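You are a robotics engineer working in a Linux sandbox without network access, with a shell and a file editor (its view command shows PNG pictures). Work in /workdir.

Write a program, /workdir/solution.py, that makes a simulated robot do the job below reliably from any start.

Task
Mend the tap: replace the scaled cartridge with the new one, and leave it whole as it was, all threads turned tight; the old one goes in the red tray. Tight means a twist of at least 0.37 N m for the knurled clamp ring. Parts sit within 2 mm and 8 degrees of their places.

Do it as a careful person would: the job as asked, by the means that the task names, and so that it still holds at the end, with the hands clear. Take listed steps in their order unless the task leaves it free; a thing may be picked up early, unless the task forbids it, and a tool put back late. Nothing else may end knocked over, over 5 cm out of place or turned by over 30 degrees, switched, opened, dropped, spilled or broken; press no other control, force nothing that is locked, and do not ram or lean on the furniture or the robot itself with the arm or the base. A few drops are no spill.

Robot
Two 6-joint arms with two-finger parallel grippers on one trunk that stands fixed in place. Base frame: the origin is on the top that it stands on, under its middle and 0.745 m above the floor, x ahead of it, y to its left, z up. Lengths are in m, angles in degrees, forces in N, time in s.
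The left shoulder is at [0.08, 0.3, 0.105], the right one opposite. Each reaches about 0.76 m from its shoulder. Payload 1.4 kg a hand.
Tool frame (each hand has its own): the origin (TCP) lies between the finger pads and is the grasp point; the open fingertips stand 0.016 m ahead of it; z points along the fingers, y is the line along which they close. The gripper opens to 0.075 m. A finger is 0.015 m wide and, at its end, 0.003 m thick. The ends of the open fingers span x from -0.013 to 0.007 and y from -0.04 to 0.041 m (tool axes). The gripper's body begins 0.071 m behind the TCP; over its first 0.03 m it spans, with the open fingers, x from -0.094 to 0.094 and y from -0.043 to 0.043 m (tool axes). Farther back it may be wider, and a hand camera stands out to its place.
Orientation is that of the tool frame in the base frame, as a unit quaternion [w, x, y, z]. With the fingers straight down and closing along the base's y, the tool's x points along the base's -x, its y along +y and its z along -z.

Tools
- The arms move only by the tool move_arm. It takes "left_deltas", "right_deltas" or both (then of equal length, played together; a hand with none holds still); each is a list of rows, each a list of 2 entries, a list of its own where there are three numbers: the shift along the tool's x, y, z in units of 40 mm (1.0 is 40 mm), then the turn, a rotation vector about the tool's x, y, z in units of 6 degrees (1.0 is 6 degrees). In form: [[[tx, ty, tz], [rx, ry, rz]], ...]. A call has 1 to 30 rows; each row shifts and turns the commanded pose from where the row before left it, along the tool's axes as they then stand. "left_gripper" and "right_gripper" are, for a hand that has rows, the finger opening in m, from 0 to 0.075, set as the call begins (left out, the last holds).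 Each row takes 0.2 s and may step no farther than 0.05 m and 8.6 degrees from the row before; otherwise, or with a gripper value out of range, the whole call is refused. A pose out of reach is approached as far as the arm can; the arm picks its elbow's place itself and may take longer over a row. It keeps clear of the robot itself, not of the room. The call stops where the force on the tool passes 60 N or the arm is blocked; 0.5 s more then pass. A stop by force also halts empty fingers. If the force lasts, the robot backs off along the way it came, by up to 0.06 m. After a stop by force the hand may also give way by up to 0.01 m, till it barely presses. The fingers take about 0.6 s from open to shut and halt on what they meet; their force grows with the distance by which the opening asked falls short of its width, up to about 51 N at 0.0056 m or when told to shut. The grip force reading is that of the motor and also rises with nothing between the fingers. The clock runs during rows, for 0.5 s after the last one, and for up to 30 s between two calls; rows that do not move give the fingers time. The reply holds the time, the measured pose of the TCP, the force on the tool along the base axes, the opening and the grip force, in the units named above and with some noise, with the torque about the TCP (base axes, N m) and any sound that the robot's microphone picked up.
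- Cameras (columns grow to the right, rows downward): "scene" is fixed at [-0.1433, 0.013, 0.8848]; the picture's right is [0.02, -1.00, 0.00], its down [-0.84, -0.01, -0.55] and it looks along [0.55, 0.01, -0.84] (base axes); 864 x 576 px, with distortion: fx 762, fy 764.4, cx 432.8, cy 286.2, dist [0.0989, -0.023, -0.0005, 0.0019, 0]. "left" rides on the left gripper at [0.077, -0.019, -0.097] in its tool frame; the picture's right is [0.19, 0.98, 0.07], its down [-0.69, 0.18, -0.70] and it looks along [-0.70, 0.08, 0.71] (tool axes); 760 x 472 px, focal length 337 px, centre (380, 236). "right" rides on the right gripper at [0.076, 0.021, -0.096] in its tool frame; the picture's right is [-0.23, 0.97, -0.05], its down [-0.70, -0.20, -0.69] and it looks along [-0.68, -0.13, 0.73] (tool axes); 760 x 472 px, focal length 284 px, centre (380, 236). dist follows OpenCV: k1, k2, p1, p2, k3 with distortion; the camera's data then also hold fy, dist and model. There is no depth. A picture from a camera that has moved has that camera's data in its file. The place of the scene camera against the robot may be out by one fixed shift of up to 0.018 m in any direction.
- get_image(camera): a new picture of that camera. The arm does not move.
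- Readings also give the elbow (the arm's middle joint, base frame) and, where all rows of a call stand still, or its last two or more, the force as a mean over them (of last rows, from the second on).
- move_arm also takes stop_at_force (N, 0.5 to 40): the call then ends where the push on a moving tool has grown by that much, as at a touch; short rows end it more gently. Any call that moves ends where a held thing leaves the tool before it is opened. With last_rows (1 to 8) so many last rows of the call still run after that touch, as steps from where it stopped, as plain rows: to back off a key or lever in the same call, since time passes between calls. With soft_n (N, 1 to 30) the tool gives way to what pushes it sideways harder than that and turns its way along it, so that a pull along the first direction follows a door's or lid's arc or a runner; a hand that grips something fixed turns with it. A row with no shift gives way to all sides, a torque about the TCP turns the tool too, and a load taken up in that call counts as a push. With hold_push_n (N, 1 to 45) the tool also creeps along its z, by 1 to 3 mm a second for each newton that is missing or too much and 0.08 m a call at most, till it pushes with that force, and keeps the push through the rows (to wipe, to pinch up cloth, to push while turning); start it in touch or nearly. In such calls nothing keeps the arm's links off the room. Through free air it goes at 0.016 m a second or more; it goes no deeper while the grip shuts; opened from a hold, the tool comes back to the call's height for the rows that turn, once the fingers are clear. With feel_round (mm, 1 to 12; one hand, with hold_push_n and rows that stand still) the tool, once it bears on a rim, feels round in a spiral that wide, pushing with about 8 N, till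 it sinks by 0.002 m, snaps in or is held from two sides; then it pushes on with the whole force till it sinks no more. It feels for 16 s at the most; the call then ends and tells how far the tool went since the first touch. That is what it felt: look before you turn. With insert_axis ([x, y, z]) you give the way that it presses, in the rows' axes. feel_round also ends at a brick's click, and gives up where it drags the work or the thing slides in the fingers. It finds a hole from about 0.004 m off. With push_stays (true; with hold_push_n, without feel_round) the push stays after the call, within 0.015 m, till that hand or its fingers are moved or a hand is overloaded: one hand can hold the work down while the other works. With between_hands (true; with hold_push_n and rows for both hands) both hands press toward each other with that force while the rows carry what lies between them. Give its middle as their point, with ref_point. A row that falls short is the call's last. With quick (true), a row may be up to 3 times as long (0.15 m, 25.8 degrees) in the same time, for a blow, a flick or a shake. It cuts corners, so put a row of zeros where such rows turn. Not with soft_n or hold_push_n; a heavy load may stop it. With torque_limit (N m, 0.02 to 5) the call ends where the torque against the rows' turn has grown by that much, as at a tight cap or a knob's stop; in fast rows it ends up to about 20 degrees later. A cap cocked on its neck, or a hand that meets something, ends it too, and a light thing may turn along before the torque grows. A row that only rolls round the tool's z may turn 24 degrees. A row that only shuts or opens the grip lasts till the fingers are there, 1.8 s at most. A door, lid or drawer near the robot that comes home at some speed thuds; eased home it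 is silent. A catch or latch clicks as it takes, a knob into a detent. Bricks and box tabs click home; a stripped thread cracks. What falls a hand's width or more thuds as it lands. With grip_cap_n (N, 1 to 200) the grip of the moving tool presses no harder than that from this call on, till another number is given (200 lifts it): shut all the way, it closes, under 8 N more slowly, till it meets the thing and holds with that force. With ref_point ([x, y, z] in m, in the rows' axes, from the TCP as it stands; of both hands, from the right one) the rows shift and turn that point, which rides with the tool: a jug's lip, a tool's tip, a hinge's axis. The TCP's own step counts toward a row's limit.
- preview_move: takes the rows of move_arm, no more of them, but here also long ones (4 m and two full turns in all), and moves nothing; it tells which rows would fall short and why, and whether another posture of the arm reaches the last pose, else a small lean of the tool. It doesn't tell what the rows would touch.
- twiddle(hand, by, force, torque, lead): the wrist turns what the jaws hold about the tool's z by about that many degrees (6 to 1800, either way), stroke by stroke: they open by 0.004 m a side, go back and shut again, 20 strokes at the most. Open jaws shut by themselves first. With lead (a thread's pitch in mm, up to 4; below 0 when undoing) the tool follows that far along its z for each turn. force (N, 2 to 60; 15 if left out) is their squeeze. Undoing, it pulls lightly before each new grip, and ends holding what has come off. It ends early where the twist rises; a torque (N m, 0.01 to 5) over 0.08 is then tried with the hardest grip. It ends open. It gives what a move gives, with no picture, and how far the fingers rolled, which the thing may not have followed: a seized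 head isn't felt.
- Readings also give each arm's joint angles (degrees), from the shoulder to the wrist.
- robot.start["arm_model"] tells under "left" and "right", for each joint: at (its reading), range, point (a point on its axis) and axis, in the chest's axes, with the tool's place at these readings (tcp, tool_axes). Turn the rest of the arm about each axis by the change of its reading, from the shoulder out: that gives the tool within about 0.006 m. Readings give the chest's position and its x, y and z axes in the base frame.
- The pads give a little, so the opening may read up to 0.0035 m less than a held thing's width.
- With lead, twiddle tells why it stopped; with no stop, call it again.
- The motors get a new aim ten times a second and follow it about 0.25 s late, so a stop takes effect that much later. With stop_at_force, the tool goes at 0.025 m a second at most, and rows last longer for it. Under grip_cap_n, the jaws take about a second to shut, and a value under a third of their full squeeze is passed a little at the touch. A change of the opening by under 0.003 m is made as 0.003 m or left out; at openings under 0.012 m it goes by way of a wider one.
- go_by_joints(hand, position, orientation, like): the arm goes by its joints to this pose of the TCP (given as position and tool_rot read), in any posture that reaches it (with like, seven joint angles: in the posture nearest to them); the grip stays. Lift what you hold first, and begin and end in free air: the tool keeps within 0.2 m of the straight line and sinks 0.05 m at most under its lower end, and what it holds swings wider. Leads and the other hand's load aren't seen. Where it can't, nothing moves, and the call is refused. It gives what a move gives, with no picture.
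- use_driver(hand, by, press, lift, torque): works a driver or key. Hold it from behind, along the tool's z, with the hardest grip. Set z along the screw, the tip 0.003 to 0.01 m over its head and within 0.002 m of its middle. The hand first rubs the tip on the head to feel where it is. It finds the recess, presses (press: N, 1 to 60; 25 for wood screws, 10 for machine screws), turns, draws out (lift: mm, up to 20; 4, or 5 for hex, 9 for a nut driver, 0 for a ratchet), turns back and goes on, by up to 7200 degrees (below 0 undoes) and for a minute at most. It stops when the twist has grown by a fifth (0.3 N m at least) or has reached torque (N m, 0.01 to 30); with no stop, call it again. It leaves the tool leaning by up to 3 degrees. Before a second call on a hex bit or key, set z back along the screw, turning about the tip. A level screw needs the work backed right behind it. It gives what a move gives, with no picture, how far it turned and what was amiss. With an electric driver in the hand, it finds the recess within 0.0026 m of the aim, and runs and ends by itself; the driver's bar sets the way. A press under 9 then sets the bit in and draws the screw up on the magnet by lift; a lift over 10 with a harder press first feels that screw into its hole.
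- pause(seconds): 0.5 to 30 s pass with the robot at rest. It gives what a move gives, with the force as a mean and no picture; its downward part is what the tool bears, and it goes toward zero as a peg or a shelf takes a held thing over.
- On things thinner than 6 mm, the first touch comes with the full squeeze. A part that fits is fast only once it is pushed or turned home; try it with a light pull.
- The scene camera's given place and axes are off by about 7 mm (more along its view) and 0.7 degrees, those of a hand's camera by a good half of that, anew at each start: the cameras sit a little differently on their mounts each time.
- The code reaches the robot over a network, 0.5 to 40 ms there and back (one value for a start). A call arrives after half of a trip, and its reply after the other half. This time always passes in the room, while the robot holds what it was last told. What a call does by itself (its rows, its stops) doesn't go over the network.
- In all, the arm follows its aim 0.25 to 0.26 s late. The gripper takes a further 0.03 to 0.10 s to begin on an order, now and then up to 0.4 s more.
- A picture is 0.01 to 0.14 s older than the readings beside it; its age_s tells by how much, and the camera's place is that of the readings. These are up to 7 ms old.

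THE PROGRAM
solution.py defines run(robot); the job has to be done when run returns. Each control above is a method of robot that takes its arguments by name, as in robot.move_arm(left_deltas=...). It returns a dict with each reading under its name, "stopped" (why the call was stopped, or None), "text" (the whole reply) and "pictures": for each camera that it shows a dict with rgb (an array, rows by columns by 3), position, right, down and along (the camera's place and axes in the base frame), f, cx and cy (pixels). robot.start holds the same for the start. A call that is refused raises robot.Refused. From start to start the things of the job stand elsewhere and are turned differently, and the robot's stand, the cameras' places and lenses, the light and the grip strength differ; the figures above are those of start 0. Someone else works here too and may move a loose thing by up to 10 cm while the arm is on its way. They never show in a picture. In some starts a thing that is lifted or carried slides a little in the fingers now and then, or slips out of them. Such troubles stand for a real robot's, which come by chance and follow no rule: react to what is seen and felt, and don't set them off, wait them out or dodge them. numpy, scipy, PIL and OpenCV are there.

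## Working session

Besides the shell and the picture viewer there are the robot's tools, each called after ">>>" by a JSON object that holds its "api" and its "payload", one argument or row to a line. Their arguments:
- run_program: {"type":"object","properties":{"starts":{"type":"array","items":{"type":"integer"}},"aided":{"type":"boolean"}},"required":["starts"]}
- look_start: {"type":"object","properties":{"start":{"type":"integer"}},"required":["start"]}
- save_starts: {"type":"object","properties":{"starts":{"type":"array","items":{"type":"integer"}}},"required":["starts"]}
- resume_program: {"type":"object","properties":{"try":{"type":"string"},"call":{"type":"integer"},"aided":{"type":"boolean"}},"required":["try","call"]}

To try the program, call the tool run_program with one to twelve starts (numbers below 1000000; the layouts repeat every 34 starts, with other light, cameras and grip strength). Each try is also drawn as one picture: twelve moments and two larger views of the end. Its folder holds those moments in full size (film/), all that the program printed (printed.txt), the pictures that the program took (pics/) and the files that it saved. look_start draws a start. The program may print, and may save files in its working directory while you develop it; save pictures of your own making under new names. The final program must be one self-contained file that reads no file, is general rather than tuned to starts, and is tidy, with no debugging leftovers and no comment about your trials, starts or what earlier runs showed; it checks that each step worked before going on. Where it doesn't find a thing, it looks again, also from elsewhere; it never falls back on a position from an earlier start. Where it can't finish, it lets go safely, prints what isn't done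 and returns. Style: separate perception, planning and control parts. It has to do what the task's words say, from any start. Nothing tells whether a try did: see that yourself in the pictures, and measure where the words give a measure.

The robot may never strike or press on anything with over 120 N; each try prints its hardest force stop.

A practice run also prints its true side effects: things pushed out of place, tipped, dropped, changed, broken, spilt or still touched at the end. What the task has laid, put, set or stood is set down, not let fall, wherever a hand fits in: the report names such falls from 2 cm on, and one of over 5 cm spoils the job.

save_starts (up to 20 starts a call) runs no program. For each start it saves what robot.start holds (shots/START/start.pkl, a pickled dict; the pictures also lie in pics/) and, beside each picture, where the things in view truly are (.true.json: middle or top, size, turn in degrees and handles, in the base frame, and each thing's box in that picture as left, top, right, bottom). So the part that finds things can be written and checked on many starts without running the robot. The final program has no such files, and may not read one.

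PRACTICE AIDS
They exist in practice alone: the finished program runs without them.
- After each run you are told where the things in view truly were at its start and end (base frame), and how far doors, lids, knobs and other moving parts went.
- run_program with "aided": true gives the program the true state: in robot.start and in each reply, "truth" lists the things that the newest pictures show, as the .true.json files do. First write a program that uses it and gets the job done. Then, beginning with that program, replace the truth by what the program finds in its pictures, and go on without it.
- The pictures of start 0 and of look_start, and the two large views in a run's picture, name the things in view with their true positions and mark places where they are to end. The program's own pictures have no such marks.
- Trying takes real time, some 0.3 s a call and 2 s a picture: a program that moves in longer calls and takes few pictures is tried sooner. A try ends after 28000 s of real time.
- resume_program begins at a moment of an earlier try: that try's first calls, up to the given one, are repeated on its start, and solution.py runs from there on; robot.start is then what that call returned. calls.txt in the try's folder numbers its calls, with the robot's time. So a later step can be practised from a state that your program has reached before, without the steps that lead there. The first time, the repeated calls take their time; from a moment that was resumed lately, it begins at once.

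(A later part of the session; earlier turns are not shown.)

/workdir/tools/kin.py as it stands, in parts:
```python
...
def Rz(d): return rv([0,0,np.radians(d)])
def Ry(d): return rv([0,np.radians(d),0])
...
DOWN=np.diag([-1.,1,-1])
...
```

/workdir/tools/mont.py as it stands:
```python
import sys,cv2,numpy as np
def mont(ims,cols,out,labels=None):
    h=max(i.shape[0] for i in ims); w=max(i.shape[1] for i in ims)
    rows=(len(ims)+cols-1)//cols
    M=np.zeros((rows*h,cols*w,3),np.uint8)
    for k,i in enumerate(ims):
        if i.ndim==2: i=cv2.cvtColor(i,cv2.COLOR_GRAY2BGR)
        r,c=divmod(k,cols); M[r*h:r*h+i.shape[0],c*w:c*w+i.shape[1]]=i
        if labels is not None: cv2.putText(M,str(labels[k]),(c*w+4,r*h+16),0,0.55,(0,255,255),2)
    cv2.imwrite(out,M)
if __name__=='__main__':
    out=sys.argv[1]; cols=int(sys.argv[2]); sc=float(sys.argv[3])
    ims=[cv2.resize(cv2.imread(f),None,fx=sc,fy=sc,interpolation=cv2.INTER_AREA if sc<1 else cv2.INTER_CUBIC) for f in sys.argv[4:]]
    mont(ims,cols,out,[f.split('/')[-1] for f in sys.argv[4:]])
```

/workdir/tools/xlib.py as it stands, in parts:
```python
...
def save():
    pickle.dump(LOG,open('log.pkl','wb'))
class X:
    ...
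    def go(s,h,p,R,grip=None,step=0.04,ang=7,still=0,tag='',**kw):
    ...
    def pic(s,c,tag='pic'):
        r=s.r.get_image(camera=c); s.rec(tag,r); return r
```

View /workdir/view/a.png

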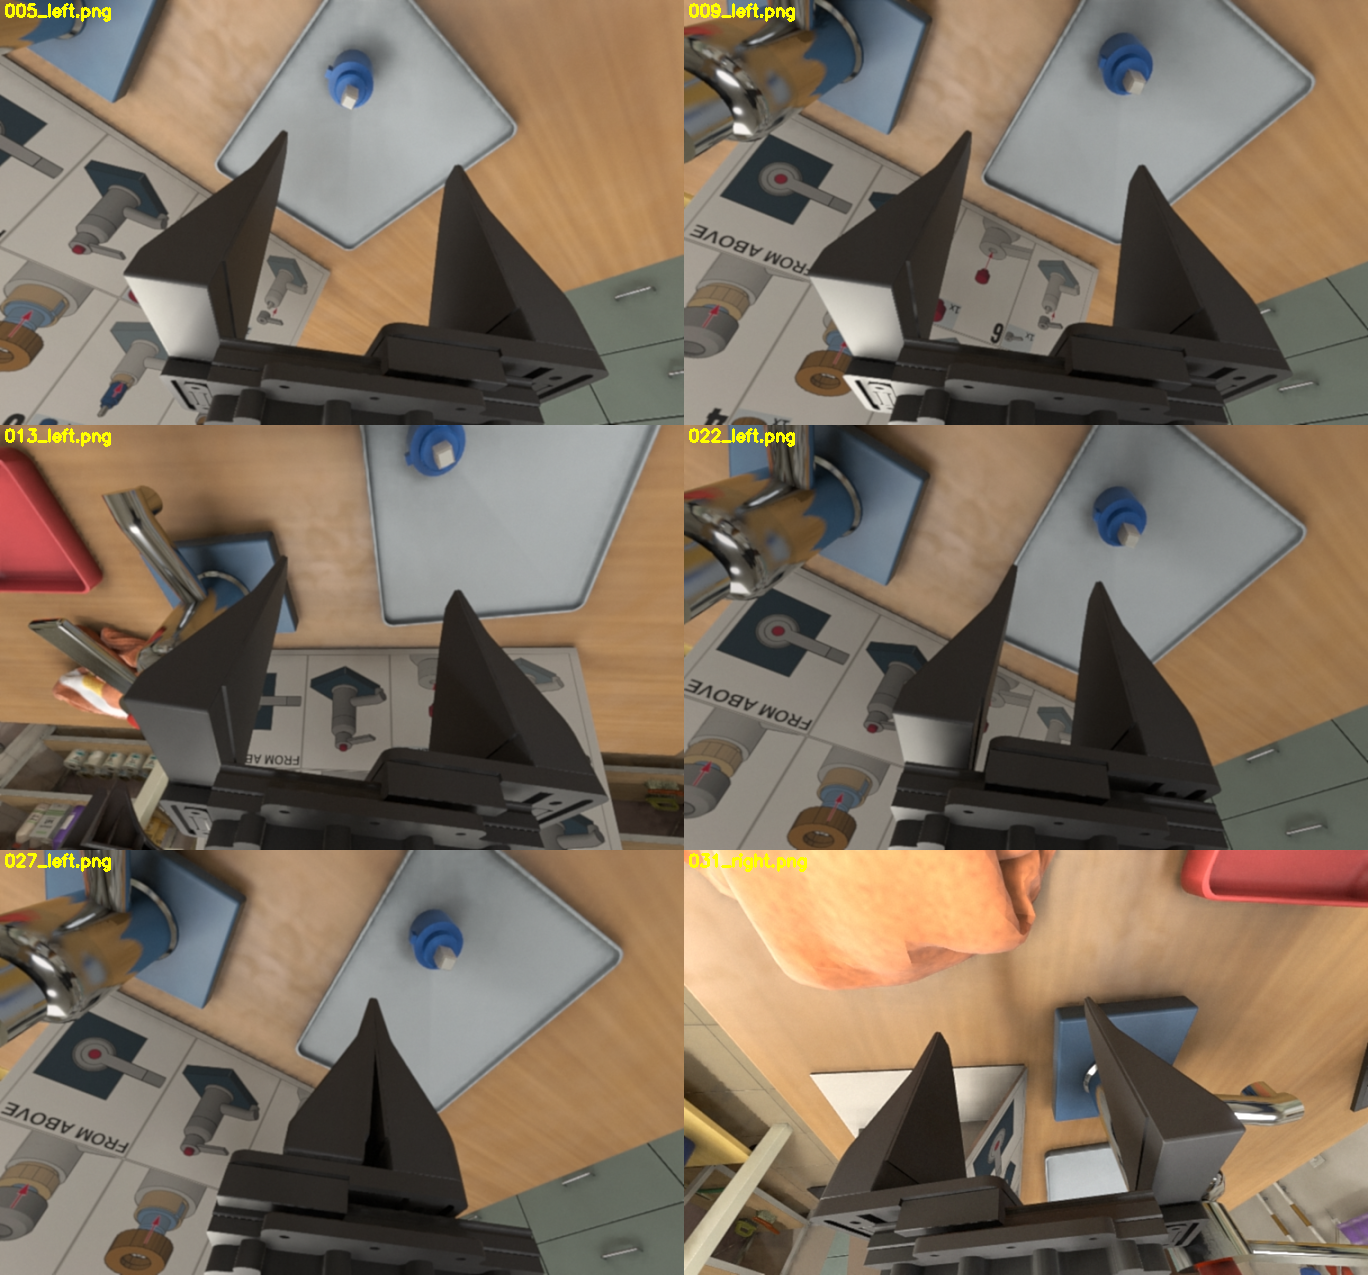

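```bash
cd /workdir
cat > ex.py <<'E'
def ori(az,tilt): return Rz(az)@Ry(-tilt)@DOWN
def run(robot):
    x=X(robot)
    T={t['name']:t for t in robot.start['truth']}
    c=np.array(T['lever plug']['centre']); c0=c-[0,0,0.167]
    az=np.degrees(np.arctan2(c[1]-0.3,c[0]-0.06)); azr=np.degrees(np.arctan2(c[1]+0.3,c[0]-0.06))
    u=Rz(az)[:,0]; ur=Rz(azr)[:,0]; Z=np.array([0,0,1.])
    r=x.go('left',[0.33,0.3,0.22],ori(0,25)); print(r['text'])
    x.go('left',[0.33,0.3,0.22],ori(0,25),still=2)
    x.go('left',c0-u*0.10+Z*0.21,ori(az,20)); x.pic('left')
    x.go('left',c0-u*0.06+Z*0.20,ori(az,12)); x.pic('left')
    x.go('left',c0-u*0.06+Z*0.22,ori(az+35,22)); x.pic('left')
    x.go('left',c0-u*0.06+Z*0.22,ori(az-35,22)); x.pic('left')
    x.go('left',c0+Z*0.22,ori(az,25)); x.pic('left')
    x.go('right',[0.33,-0.3,0.2],ori(0,25))
    x.go('right',c0-ur*0.16+Z*0.18,ori(azr,20)); x.pic('right')
    x.go('right',c0-ur*0.13+Z*0.15,ori(azr,20)); x.pic('right')
    x.go('right',c0-ur*0.13+Z*0.17,ori(azr,35)); x.pic('right')
    x.go('left',c0+Z*0.195,ori(az,25),grip=0.04); x.pic('left'); x.pic('right'); x.pic('scene')
    p,R=x.cmd['left']
    for k in range(6):
        x.go('left',p+Rz(az)[:,1]*0.001*(k+1),R)
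    for k in range(6):
        x.go('left',p+Rz(az)[:,1]*0.001*(5-k),R)
    for k in range(6):
        x.go('left',p+Z*0.001*(k+1),R)
    for k in range(6):
        x.go('left',p+Z*0.001*(5-k),R)
    save()
E
cat tools/kin.py tools/xlib.py ex.py > solution.py
```

```text
(no output)
```

>>> {"api": "run_program", "payload": {
  "starts": [0],
  "aided": true
}}

```text
start 0: the program ran to its end; ended at 37 s after 47 calls; force stops 0; side effects: mt button is still touched; picture: runs/004_start0/film.png
truly, at the start (base frame, m): spare basin mixer middle [0.307, 0.074, 0.055], turned -125.0 degrees; new cartridge middle [0.359, 0.284, 0.033], turned -17.0 degrees; dome cover middle [0.333, 0.056, 0.115], turned -125.0 degrees; mixer lever middle [0.306, 0.075, 0.152], turned -125.0 degrees; lever plug middle [0.333, 0.056, 0.162], turned -125.0 degrees; red tray top [0.148, -0.054, -0.001], turned -131.0 degrees; grey spares tray middle [0.431, 0.299, 0.001], turned -123.0 degrees; orange t-shirt middle [0.337, -0.19, 0.017], its own corners (two of the hem, then the upper outer ends) [[0.39, -0.205, -0.002], [0.33, -0.192, -0.004], [0.352, -0.121, -0.004], [0.296, -0.306, -0.004]], the middle of its top edge [0.279, -0.187, -0.003], 22% lying open; mixer leaflet middle [0.59, 0.073, 0.127], turned -128.0 degrees; red tray middle [0.148, -0.054, 0.009], turned -131.0 degrees
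truly, at the end (base frame, m): spare basin mixer middle [0.307, 0.074, 0.055], turned -125.0 degrees; new cartridge middle [0.359, 0.284, 0.033], turned -17.0 degrees; dome cover middle [0.333, 0.056, 0.115], turned -125.0 degrees; mixer lever middle [0.306, 0.075, 0.152], turned -125.0 degrees; lever plug middle [0.333, 0.056, 0.161], turned -125.0 degrees; scaled cartridge middle [0.332, 0.057, 0.115], turned -125.0 degrees; red tray top [0.148, -0.054, -0.001], turned -131.0 degrees; red tray middle [0.148, -0.054, 0.009], turned -131.0 degrees; orange t-shirt middle [0.337, -0.19, 0.017], its own corners (two of the hem, then the upper outer ends) [[0.39, -0.205, -0.002], [0.33, -0.192, -0.004], [0.352, -0.121, -0.004], [0.296, -0.306, -0.004]], the middle of its top edge [0.279, -0.187, -0.003], 22% lying open; mixer leaflet middle [0.59, 0.073, 0.127], turned -128.0 degrees; grey spares tray middle [0.431, 0.299, 0.001], turned -123.0 degrees
 5.1] rot [-0.7 -0.1 -0.4] F [1.2, 0.5, 3.2] T [-0.03, 0.09, -0.06] w 0.04 0.0 q [41.5, 8.2, 0.0, 80.7, 65.5, 89.2, -0.5] stop None
 left t 27.8 p [332.3  56.  195. ] err [-0.7  0.   5. ] rot [-0.7 -0.2 -0.4] F [1.1, 2.0, 2.6] T [-0.01, 0.08, -0.04] w 0.04 0.0 q [41.6, 8.2, 0.0, 80.7, 65.5, 89.4, -0.4] stop None
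 left t 28.5 p [332.3  55.9 195.1] err [-0.7 -0.1  4.1] rot [-0.7 -0.2 -0.4] F [0.2, 1.5, 2.8] T [-0.04, 0.11, -0.07] w 0.04 0.1 q [41.7, 8.2, 0.0, 80.7, 65.5, 89.5, -0.4] stop None
 left t 29.2 p [332.3  55.9 195.1] err [-0.7 -0.1  3.1] rot [-0.7 -0.2 -0.5] F [-1.0, 1.2, 0.0] T [0.0, 0.05, -0.06] w 0.04 0.6 q [41.7, 8.2, 0.0, 80.7, 65.5, 89.5, -0.4] stop None
 left t 30.0 p [332.3  56.  195.3] err [-0.7  0.   2.3] rot [-0.7 -0.1 -0.5] F [-1.5, 0.5, 0.0] T [-0.02, 0.02, -0.02] w 0.04 0.4 q [41.6, 8.3, 0.0, 80.5, 65.7, 89.4, -0.4] stop None
 left t 30.8 p [332.4  55.9 195.4] err [-0.6 -0.1  1.4] rot [-0.5  0.1 -0.3] F [-3.2, 2.3, -3.6] T [-0.05, -0.02, -0.06] w 0.04 0.1 q [41.6, 8.5, 0.0, 80.2, 65.9, 89.4, -0.3] stop None
 left t 31.5 p [332.7  55.7 195.9] err [-0.3 -0.3  0.9] rot [-0.5 -0.1 -0.2] F [-1.0, 1.2, -2.0] T [-0.11, 0.0, -0.01] w 0.04 0.1 q [41.6, 8.7, 0.0, 79.8, 66.2, 89.5, -0.2] stop None
 left t 32.2 p [332.3  56.1 195.9] err [-0.7  0.1 -0.1] rot [-0.4  0.  -0.2] F [-0.8, 0.8, -0.9] T [0.0, 0.01, -0.02] w 0.04 0.1 q [41.6, 8.7, 0.0, 79.8, 66.3, 89.5, -0.2] stop None
 left t 33.0 p [332.3  55.5 195.9] err [-0.7 -0.5  0.9] rot [-0.3  0.  -0.1] F [-0.3, 0.4, 0.7] T [0.0, 0.03, -0.01] w 0.04 0.1 q [41.8, 8.7, 0.0, 79.8, 66.3, 89.7, -0.1] stop None
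 left t 33.7 p [332.5  55.5 195.8] err [-0.5 -0.5  1.8] rot [-0.3  0.  -0.1] F [-0.4, 0.1, -0.3] T [-0.01, 0.04, -0.01] w 0.04 0.0 q [41.7, 8.7, 0.0, 79.8, 66.2, 89.7, -0.1] stop None
 left t 34.5 p [332.4  55.3 195.5] err [-0.6 -0.7  2.5] rot [-0.3  0.  -0.1] F [0.7, -0.5, 1.2] T [0.04, 0.05, -0.03] w 0.04 0.1 q [41.8, 8.7, 0.0, 80.0, 66.1, 89.8, 0.0] stop None
 left t 35.2 p [332.6  55.6 195.5] err [-0.4 -0.4  3.5] rot [-0.4 -0.1 -0.2] F [1.8, -0.9, 1.9] T [0.0, 0.04, -0.01] w 0.04 0.1 q [41.7, 8.6, 0.0, 80.0, 66.1, 89.7, 0.0] stop None
 left t 36.0 p [332.5  55.6 195.4] err [-0.5 -0.4  4.4] rot [-0.4 -0.2 -0.1] F [0.6, -0.1, 3.5] T [-0.04, 0.09, -0.01] w 0.04 0.0 q [41.8, 8.5, 0.0, 80.3, 65.8, 89.7, 0.0] stop None
 left t 36.7 p [332.2  55.6 195.4] err [-0.8 -0.4  5.4] rot [-0.5 -0.3 -0.1] F [-0.1, -0.3, 3.7] T [0.01, 0.06, -0.03] w 0.04 0.0 q [41.8, 8.4, 0.0, 80.5, 65.7, 89.8, 0.0] stop None
```

```bash
cd /workdir; R=runs/004_start0; grep -E "^ (left|right)" $R/printed.txt | cut -c1-200 | head -26; ls $R/pics/*.png; python3 tools/mont.py view/a.png 2 0.9 $(ls $R/pics/*.png | grep -v 000_ | grep -v scene)
```

```text
 left t 1.4 p [329.4 298.5 219.8] err [-0.6 -1.5 -0.2] rot [-0.1  0.2 -0.2] F [2.1, 0.5, 3.7] T [-0.03, 0.01, 0.01] w 0.075 0.0 q [0.3, -10.2, 0.0, 92.7, 72.7, 89.9, 0.1] stop None
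 left t 2.5 p [329.  298.9 218.6] err [-1.  -1.1 -1.4] rot [-0.2  0.3 -0. ] F [0.1, -0.4, 1.0] T [-0.01, 0.05, -0.01] w 0.075 0.1 q [0.2, -10.2, 0.0, 92.9, 72.6, 89.9, 0.1] stop None
 left t 4.5 p [258.7 123.1 205.7] err [0.3 0.5 0.7] rot [-0.2 -0.3  0.6] F [0.3, 0.3, -1.4] T [0.0, 0.01, 0.04] w 0.075 0.0 q [41.7, -7.8, 0.0, 93.1, 74.3, 90.2, 0.4] stop None
 left t 5.5 p [287.   97.2 196. ] err [-1.3  1.2  1. ] rot [-0.2 -0.1  0.1] F [-2.6, 2.5, -2.2] T [-0.08, 0.01, 0.01] w 0.075 0.0 q [41.7, 7.8, 0.0, 79.0, 81.1, 89.8, 0.0] stop None
 left t 7.3 p [289.   94.9 215.1] err [ 0.7 -1.1  0.1] rot [-0.2  0.7 -0.2] F [1.4, -0.5, 1.0] T [-0.02, 0.04, -0.08] w 0.075 0.1 q [44.0, 2.6, 0.0, 80.8, 79.0, 102.5, 35.2] stop None
 left t 10.1 p [288.1  96.2 214.9] err [-0.2  0.2 -0.1] rot [ 0.1 -0.1  0.1] F [-2.5, 0.1, -2.0] T [0.02, 0.0, 0.05] w 0.075 0.2 q [39.4, 2.0, 0.0, 81.5, 78.7, 77.0, -35.2] stop None
 left t 11.9 p [330.5  58.5 215. ] err [-2.5  2.5  0. ] rot [ 0.1  0.4 -0.1] F [-0.4, 1.5, -0.1] T [0.01, 0.02, -0.03] w 0.075 0.0 q [41.6, 9.9, 0.0, 73.7, 71.7, 89.7, -0.1] stop None
 right t 13.3 p [ 329.4 -299.6  200.2] err [-0.6  0.4  0.2] rot [-0.4  0.6 -0.2] F [1.4, 0.2, 1.2] T [0.0, 0.04, 0.01] w 0.075 0.0 q [0.4, -11.2, 0.0, 98.1, 68.6, 90.5, 0.3] stop None
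 right t 15.6 p [235.9 -72.2 175.3] err [ 0.3 -1.2  0.3] rot [-0.3  0.  -0.6] F [1.3, 1.8, 1.8] T [-0.05, 0.01, -0.09] w 0.075 0.0 q [52.5, -4.2, 0.0, 96.9, 67.5, 90.3, 0.4] stop None
 right t 16.6 p [253.9 -47.3 147.7] err [ 0.  -0.1  2.7] rot [ 0.2 -0.3 -0.2] F [0.8, -0.2, 2.5] T [-0.1, 0.02, -0.03] w 0.075 0.0 q [52.5, 1.1, 0.0, 98.2, 60.4, 90.2, 0.3] stop None
 right t 17.8 p [254.  -46.3 164.5] err [ 0.1  0.9 -0.5] rot [-0.5  0.3 -0.2] F [-0.6, -1.7, -0.9] T [-0.02, 0.0, 0.0] w 0.075 0.0 q [52.7, -11.2, 0.0, 109.7, 47.2, 90.3, 0.2] stop None
 left t 18.6 p [332.3  56.1 195.6] err [-0.7  0.1  5.6] rot [-0.4 -0.2 -0.2] F [1.4, -1.6, 4.6] T [0.07, 0.09, -0.03] w 0.04 0.4 q [41.8, 8.3, 0.0, 80.4, 65.7, 89.8, -0.1] stop None
 left t 19.5 p [332.6  56.6 195.4] err [-1.1 -0.1  5.4] rot [-0.5 -0.3 -0.1] F [0.9, -0.3, 4.2] T [0.0, 0.09, -0.01] w 0.04 0.0 q [41.7, 8.3, 0.0, 80.6, 65.7, 89.8, -0.1] stop None
 left t 20.3 p [333.2  57.2 195.3] err [-1.1 -0.3  5.3] rot [-0.5 -0.3 -0.1] F [0.1, -1.0, 4.0] T [0.01, 0.08, 0.04] w 0.04 0.0 q [41.5, 8.3, 0.0, 80.6, 65.7, 89.7, -0.2] stop None
 left t 21.0 p [333.3  57.2 195.2] err [-1.7 -1.   5.2] rot [-0.5 -0.3 -0.1] F [-0.4, 0.0, 2.8] T [-0.01, 0.08, 0.01] w 0.04 0.3 q [41.5, 8.3, 0.0, 80.6, 65.6, 89.7, -0.3] stop None
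 left t 21.8 p [333.4  57.5 195.2] err [-2.3 -1.5  5.2] rot [-0.6 -0.3 -0.1] F [-0.1, -0.3, 3.9] T [0.06, 0.11, 0.01] w 0.04 0.2 q [41.4, 8.2, 0.0, 80.7, 65.6, 89.5, -0.4] stop None
 left t 22.5 p [333.5  57.6 195.1] err [-2.8 -2.1  5.1] rot [-0.6 -0.1 -0.2] F [-0.6, -0.4, 2.5] T [0.01, 0.03, 0.03] w 0.04 0.7 q [41.3, 8.2, 0.0, 80.7, 65.5, 89.3, -0.5] stop None
 left t 23.3 p [333.8  57.8 195.2] err [-3.2 -2.7  5.2] rot [-0.8 -0.1 -0.3] F [0.0, -1.3, 3.9] T [0.01, 0.04, 0.03] w 0.04 0.3 q [41.2, 8.2, 0.0, 80.7, 65.5, 89.1, -0.6] stop None
 left t 24.0 p [333.8  57.7 195.1] err [-2.5 -2.   5.1] rot [-0.7  0.  -0.2] F [-1.6, -1.3, 2.5] T [0.01, 0.04, 0.01] w 0.04 0.5 q [41.2, 8.2, 0.0, 80.7, 65.5, 89.1, -0.6] stop None
 left t 24.8 p [333.4  57.4 195.2] err [-2.3 -1.6  5.2] rot [-0.8 -0.1 -0.3] F [0.6, 0.5, 2.7] T [0.03, 0.09, 0.01] w 0.04 0.1 q [41.3, 8.2, 0.0, 80.7, 65.5, 89.2, -0.5] stop None
 left t 25.5 p [332.9  57.  195.1] err [-2.1 -1.2  5.1] rot [-0.8 -0.1 -0.4] F [0.8, -0.7, 3.2] T [-0.01, 0.04, -0.02] w 0.04 0.4 q [41.3, 8.2, 0.0, 80.7, 65.5, 89.2, -0.5] stop None
 left t 26.2 p [332.6  56.6 195.1] err [-1.7 -0.9  5.1] rot [-0.8 -0.1 -0.5] F [0.8, -0.9, 3.2] T [-0.01, 0.04, -0.01] w 0.04 0.2 q [41.4, 8.2, 0.0, 80.7, 65.5, 89.2, -0.5] stop None
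 left t 27.0 p [332.5  56.2 195.1] err [-1.2 -0.5  5.1] rot [-0.7 -0.1 -0.4] F [1.2, 0.5, 3.2] T [-0.03, 0.09, -0.06] w 0.04 0.0 q [41.5, 8.2, 0.0, 80.7, 65.5, 89.2, -0.5] stop None
 left t 27.8 p [332.3  56.  195. ] err [-0.7  0.   5. ] rot [-0.7 -0.2 -0.4] F [1.1, 2.0, 2.6] T [-0.01, 0.08, -0.04] w 0.04 0.0 q [41.6, 8.2, 0.0, 80.7, 65.5, 89.4, -0.4] stop None
 left t 28.5 p [332.3  55.9 195.1] err [-0.7 -0.1  4.1] rot [-0.7 -0.2 -0.4] F [0.2, 1.5, 2.8] T [-0.04, 0.11, -0.07] w 0.04 0.1 q [41.7, 8.2, 0.0, 80.7, 65.5, 89.5, -0.4] stop None
 left t 29.2 p [332.3  55.9 195.1] err [-0.7 -0.1  3.1] rot [-0.7 -0.2 -0.5] F [-1.0, 1.2, 0.0] T [0.0, 0.05, -0.06] w 0.04 0.6 q [41.7, 8.2, 0.0, 80.7, 65.5, 89.5, -0.4] stop None
runs/004_start0/pics/000_left.png
runs/004_start0/pics/000_right.png
runs/004_start0/pics/000_scene.png
runs/004_start0/pics/004_left.png
runs/004_start0/pics/007_left.png
runs/004_start0/pics/009_left.png
runs/004_start0/pics/011_left.png
runs/004_start0/pics/014_left.png
runs/004_start0/pics/017_right.png
runs/004_start0/pics/019_right.png
runs/004_start0/pics/022_right.png
runs/004_start0/pics/024_left.png
runs/004_start0/pics/025_right.png
runs/004_start0/pics/026_scene.png
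```

View /workdir/view/a.png

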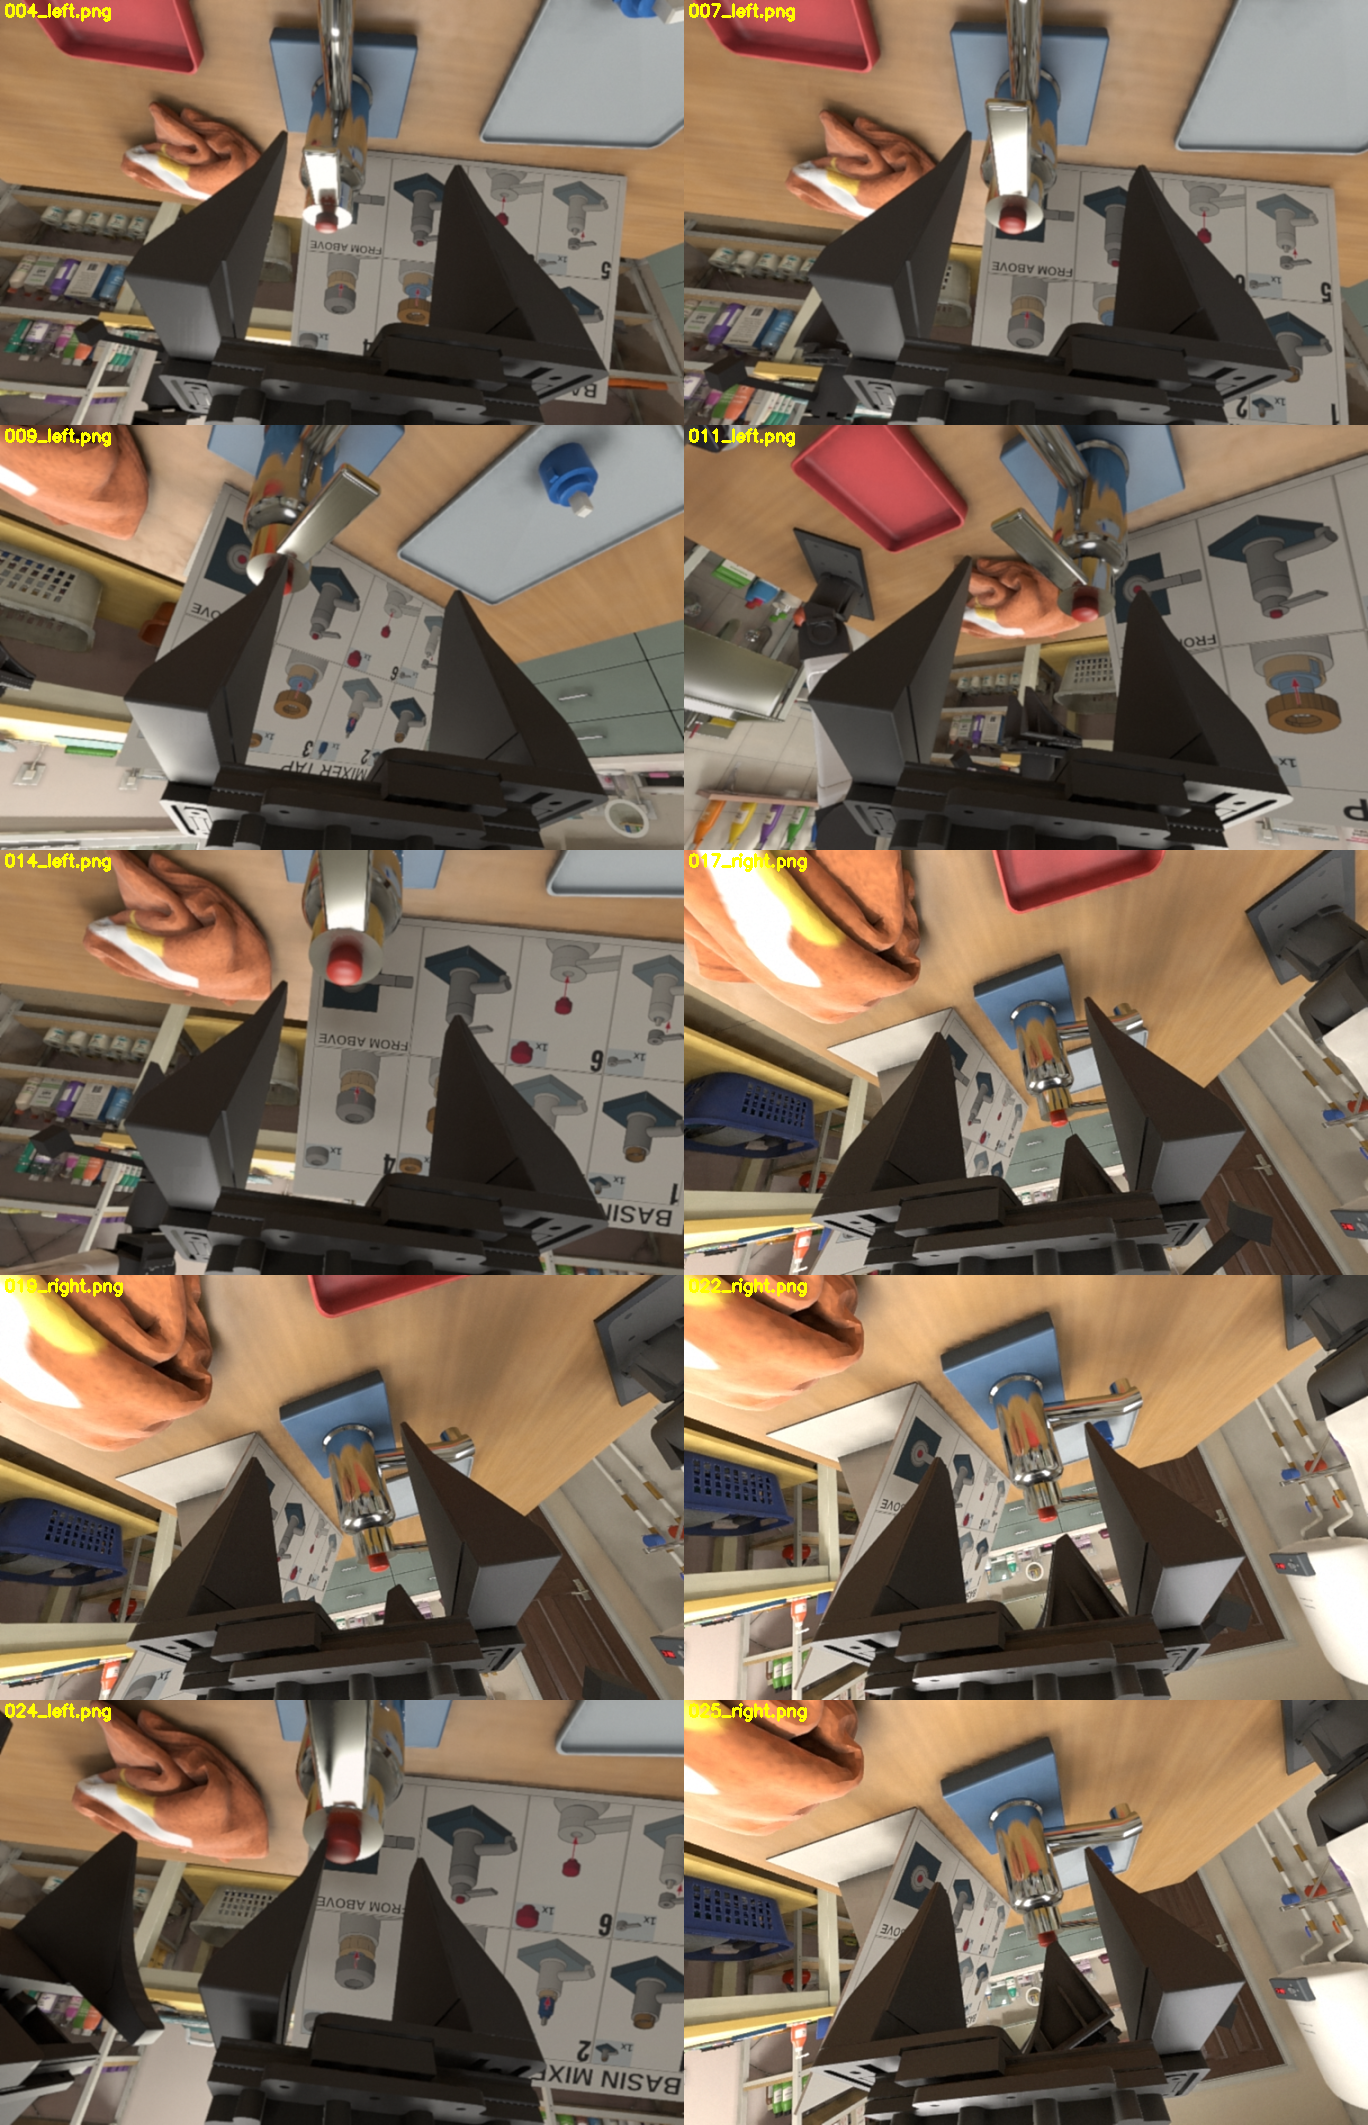

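```bash
cd /workdir; cat > tools/zoom.py <<'E'
import sys,cv2,numpy as np
sys.path.insert(0,'/workdir/tools')
from mont import mont
def crop(f,x0,y0,x1,y1,sc,flip=True):
    im=cv2.imread(f) if isinstance(f,str) else f
    im=cv2.resize(im[y0:y1,x0:x1],None,fx=sc,fy=sc,interpolation=cv2.INTER_CUBIC)
    return np.ascontiguousarray(im[::-1,::-1]) if flip else im
E
python3 -c "
import sys; sys.path.insert(0,'tools')
from zoom import *
R='runs/004_start0/pics/'
mont([crop(R+'007_left.png',280,0,490,280,3.5),crop(R+'022_right.png',270,30,520,310,3.5)],2,'view/a.png')
"
```

```text
(no output)
```

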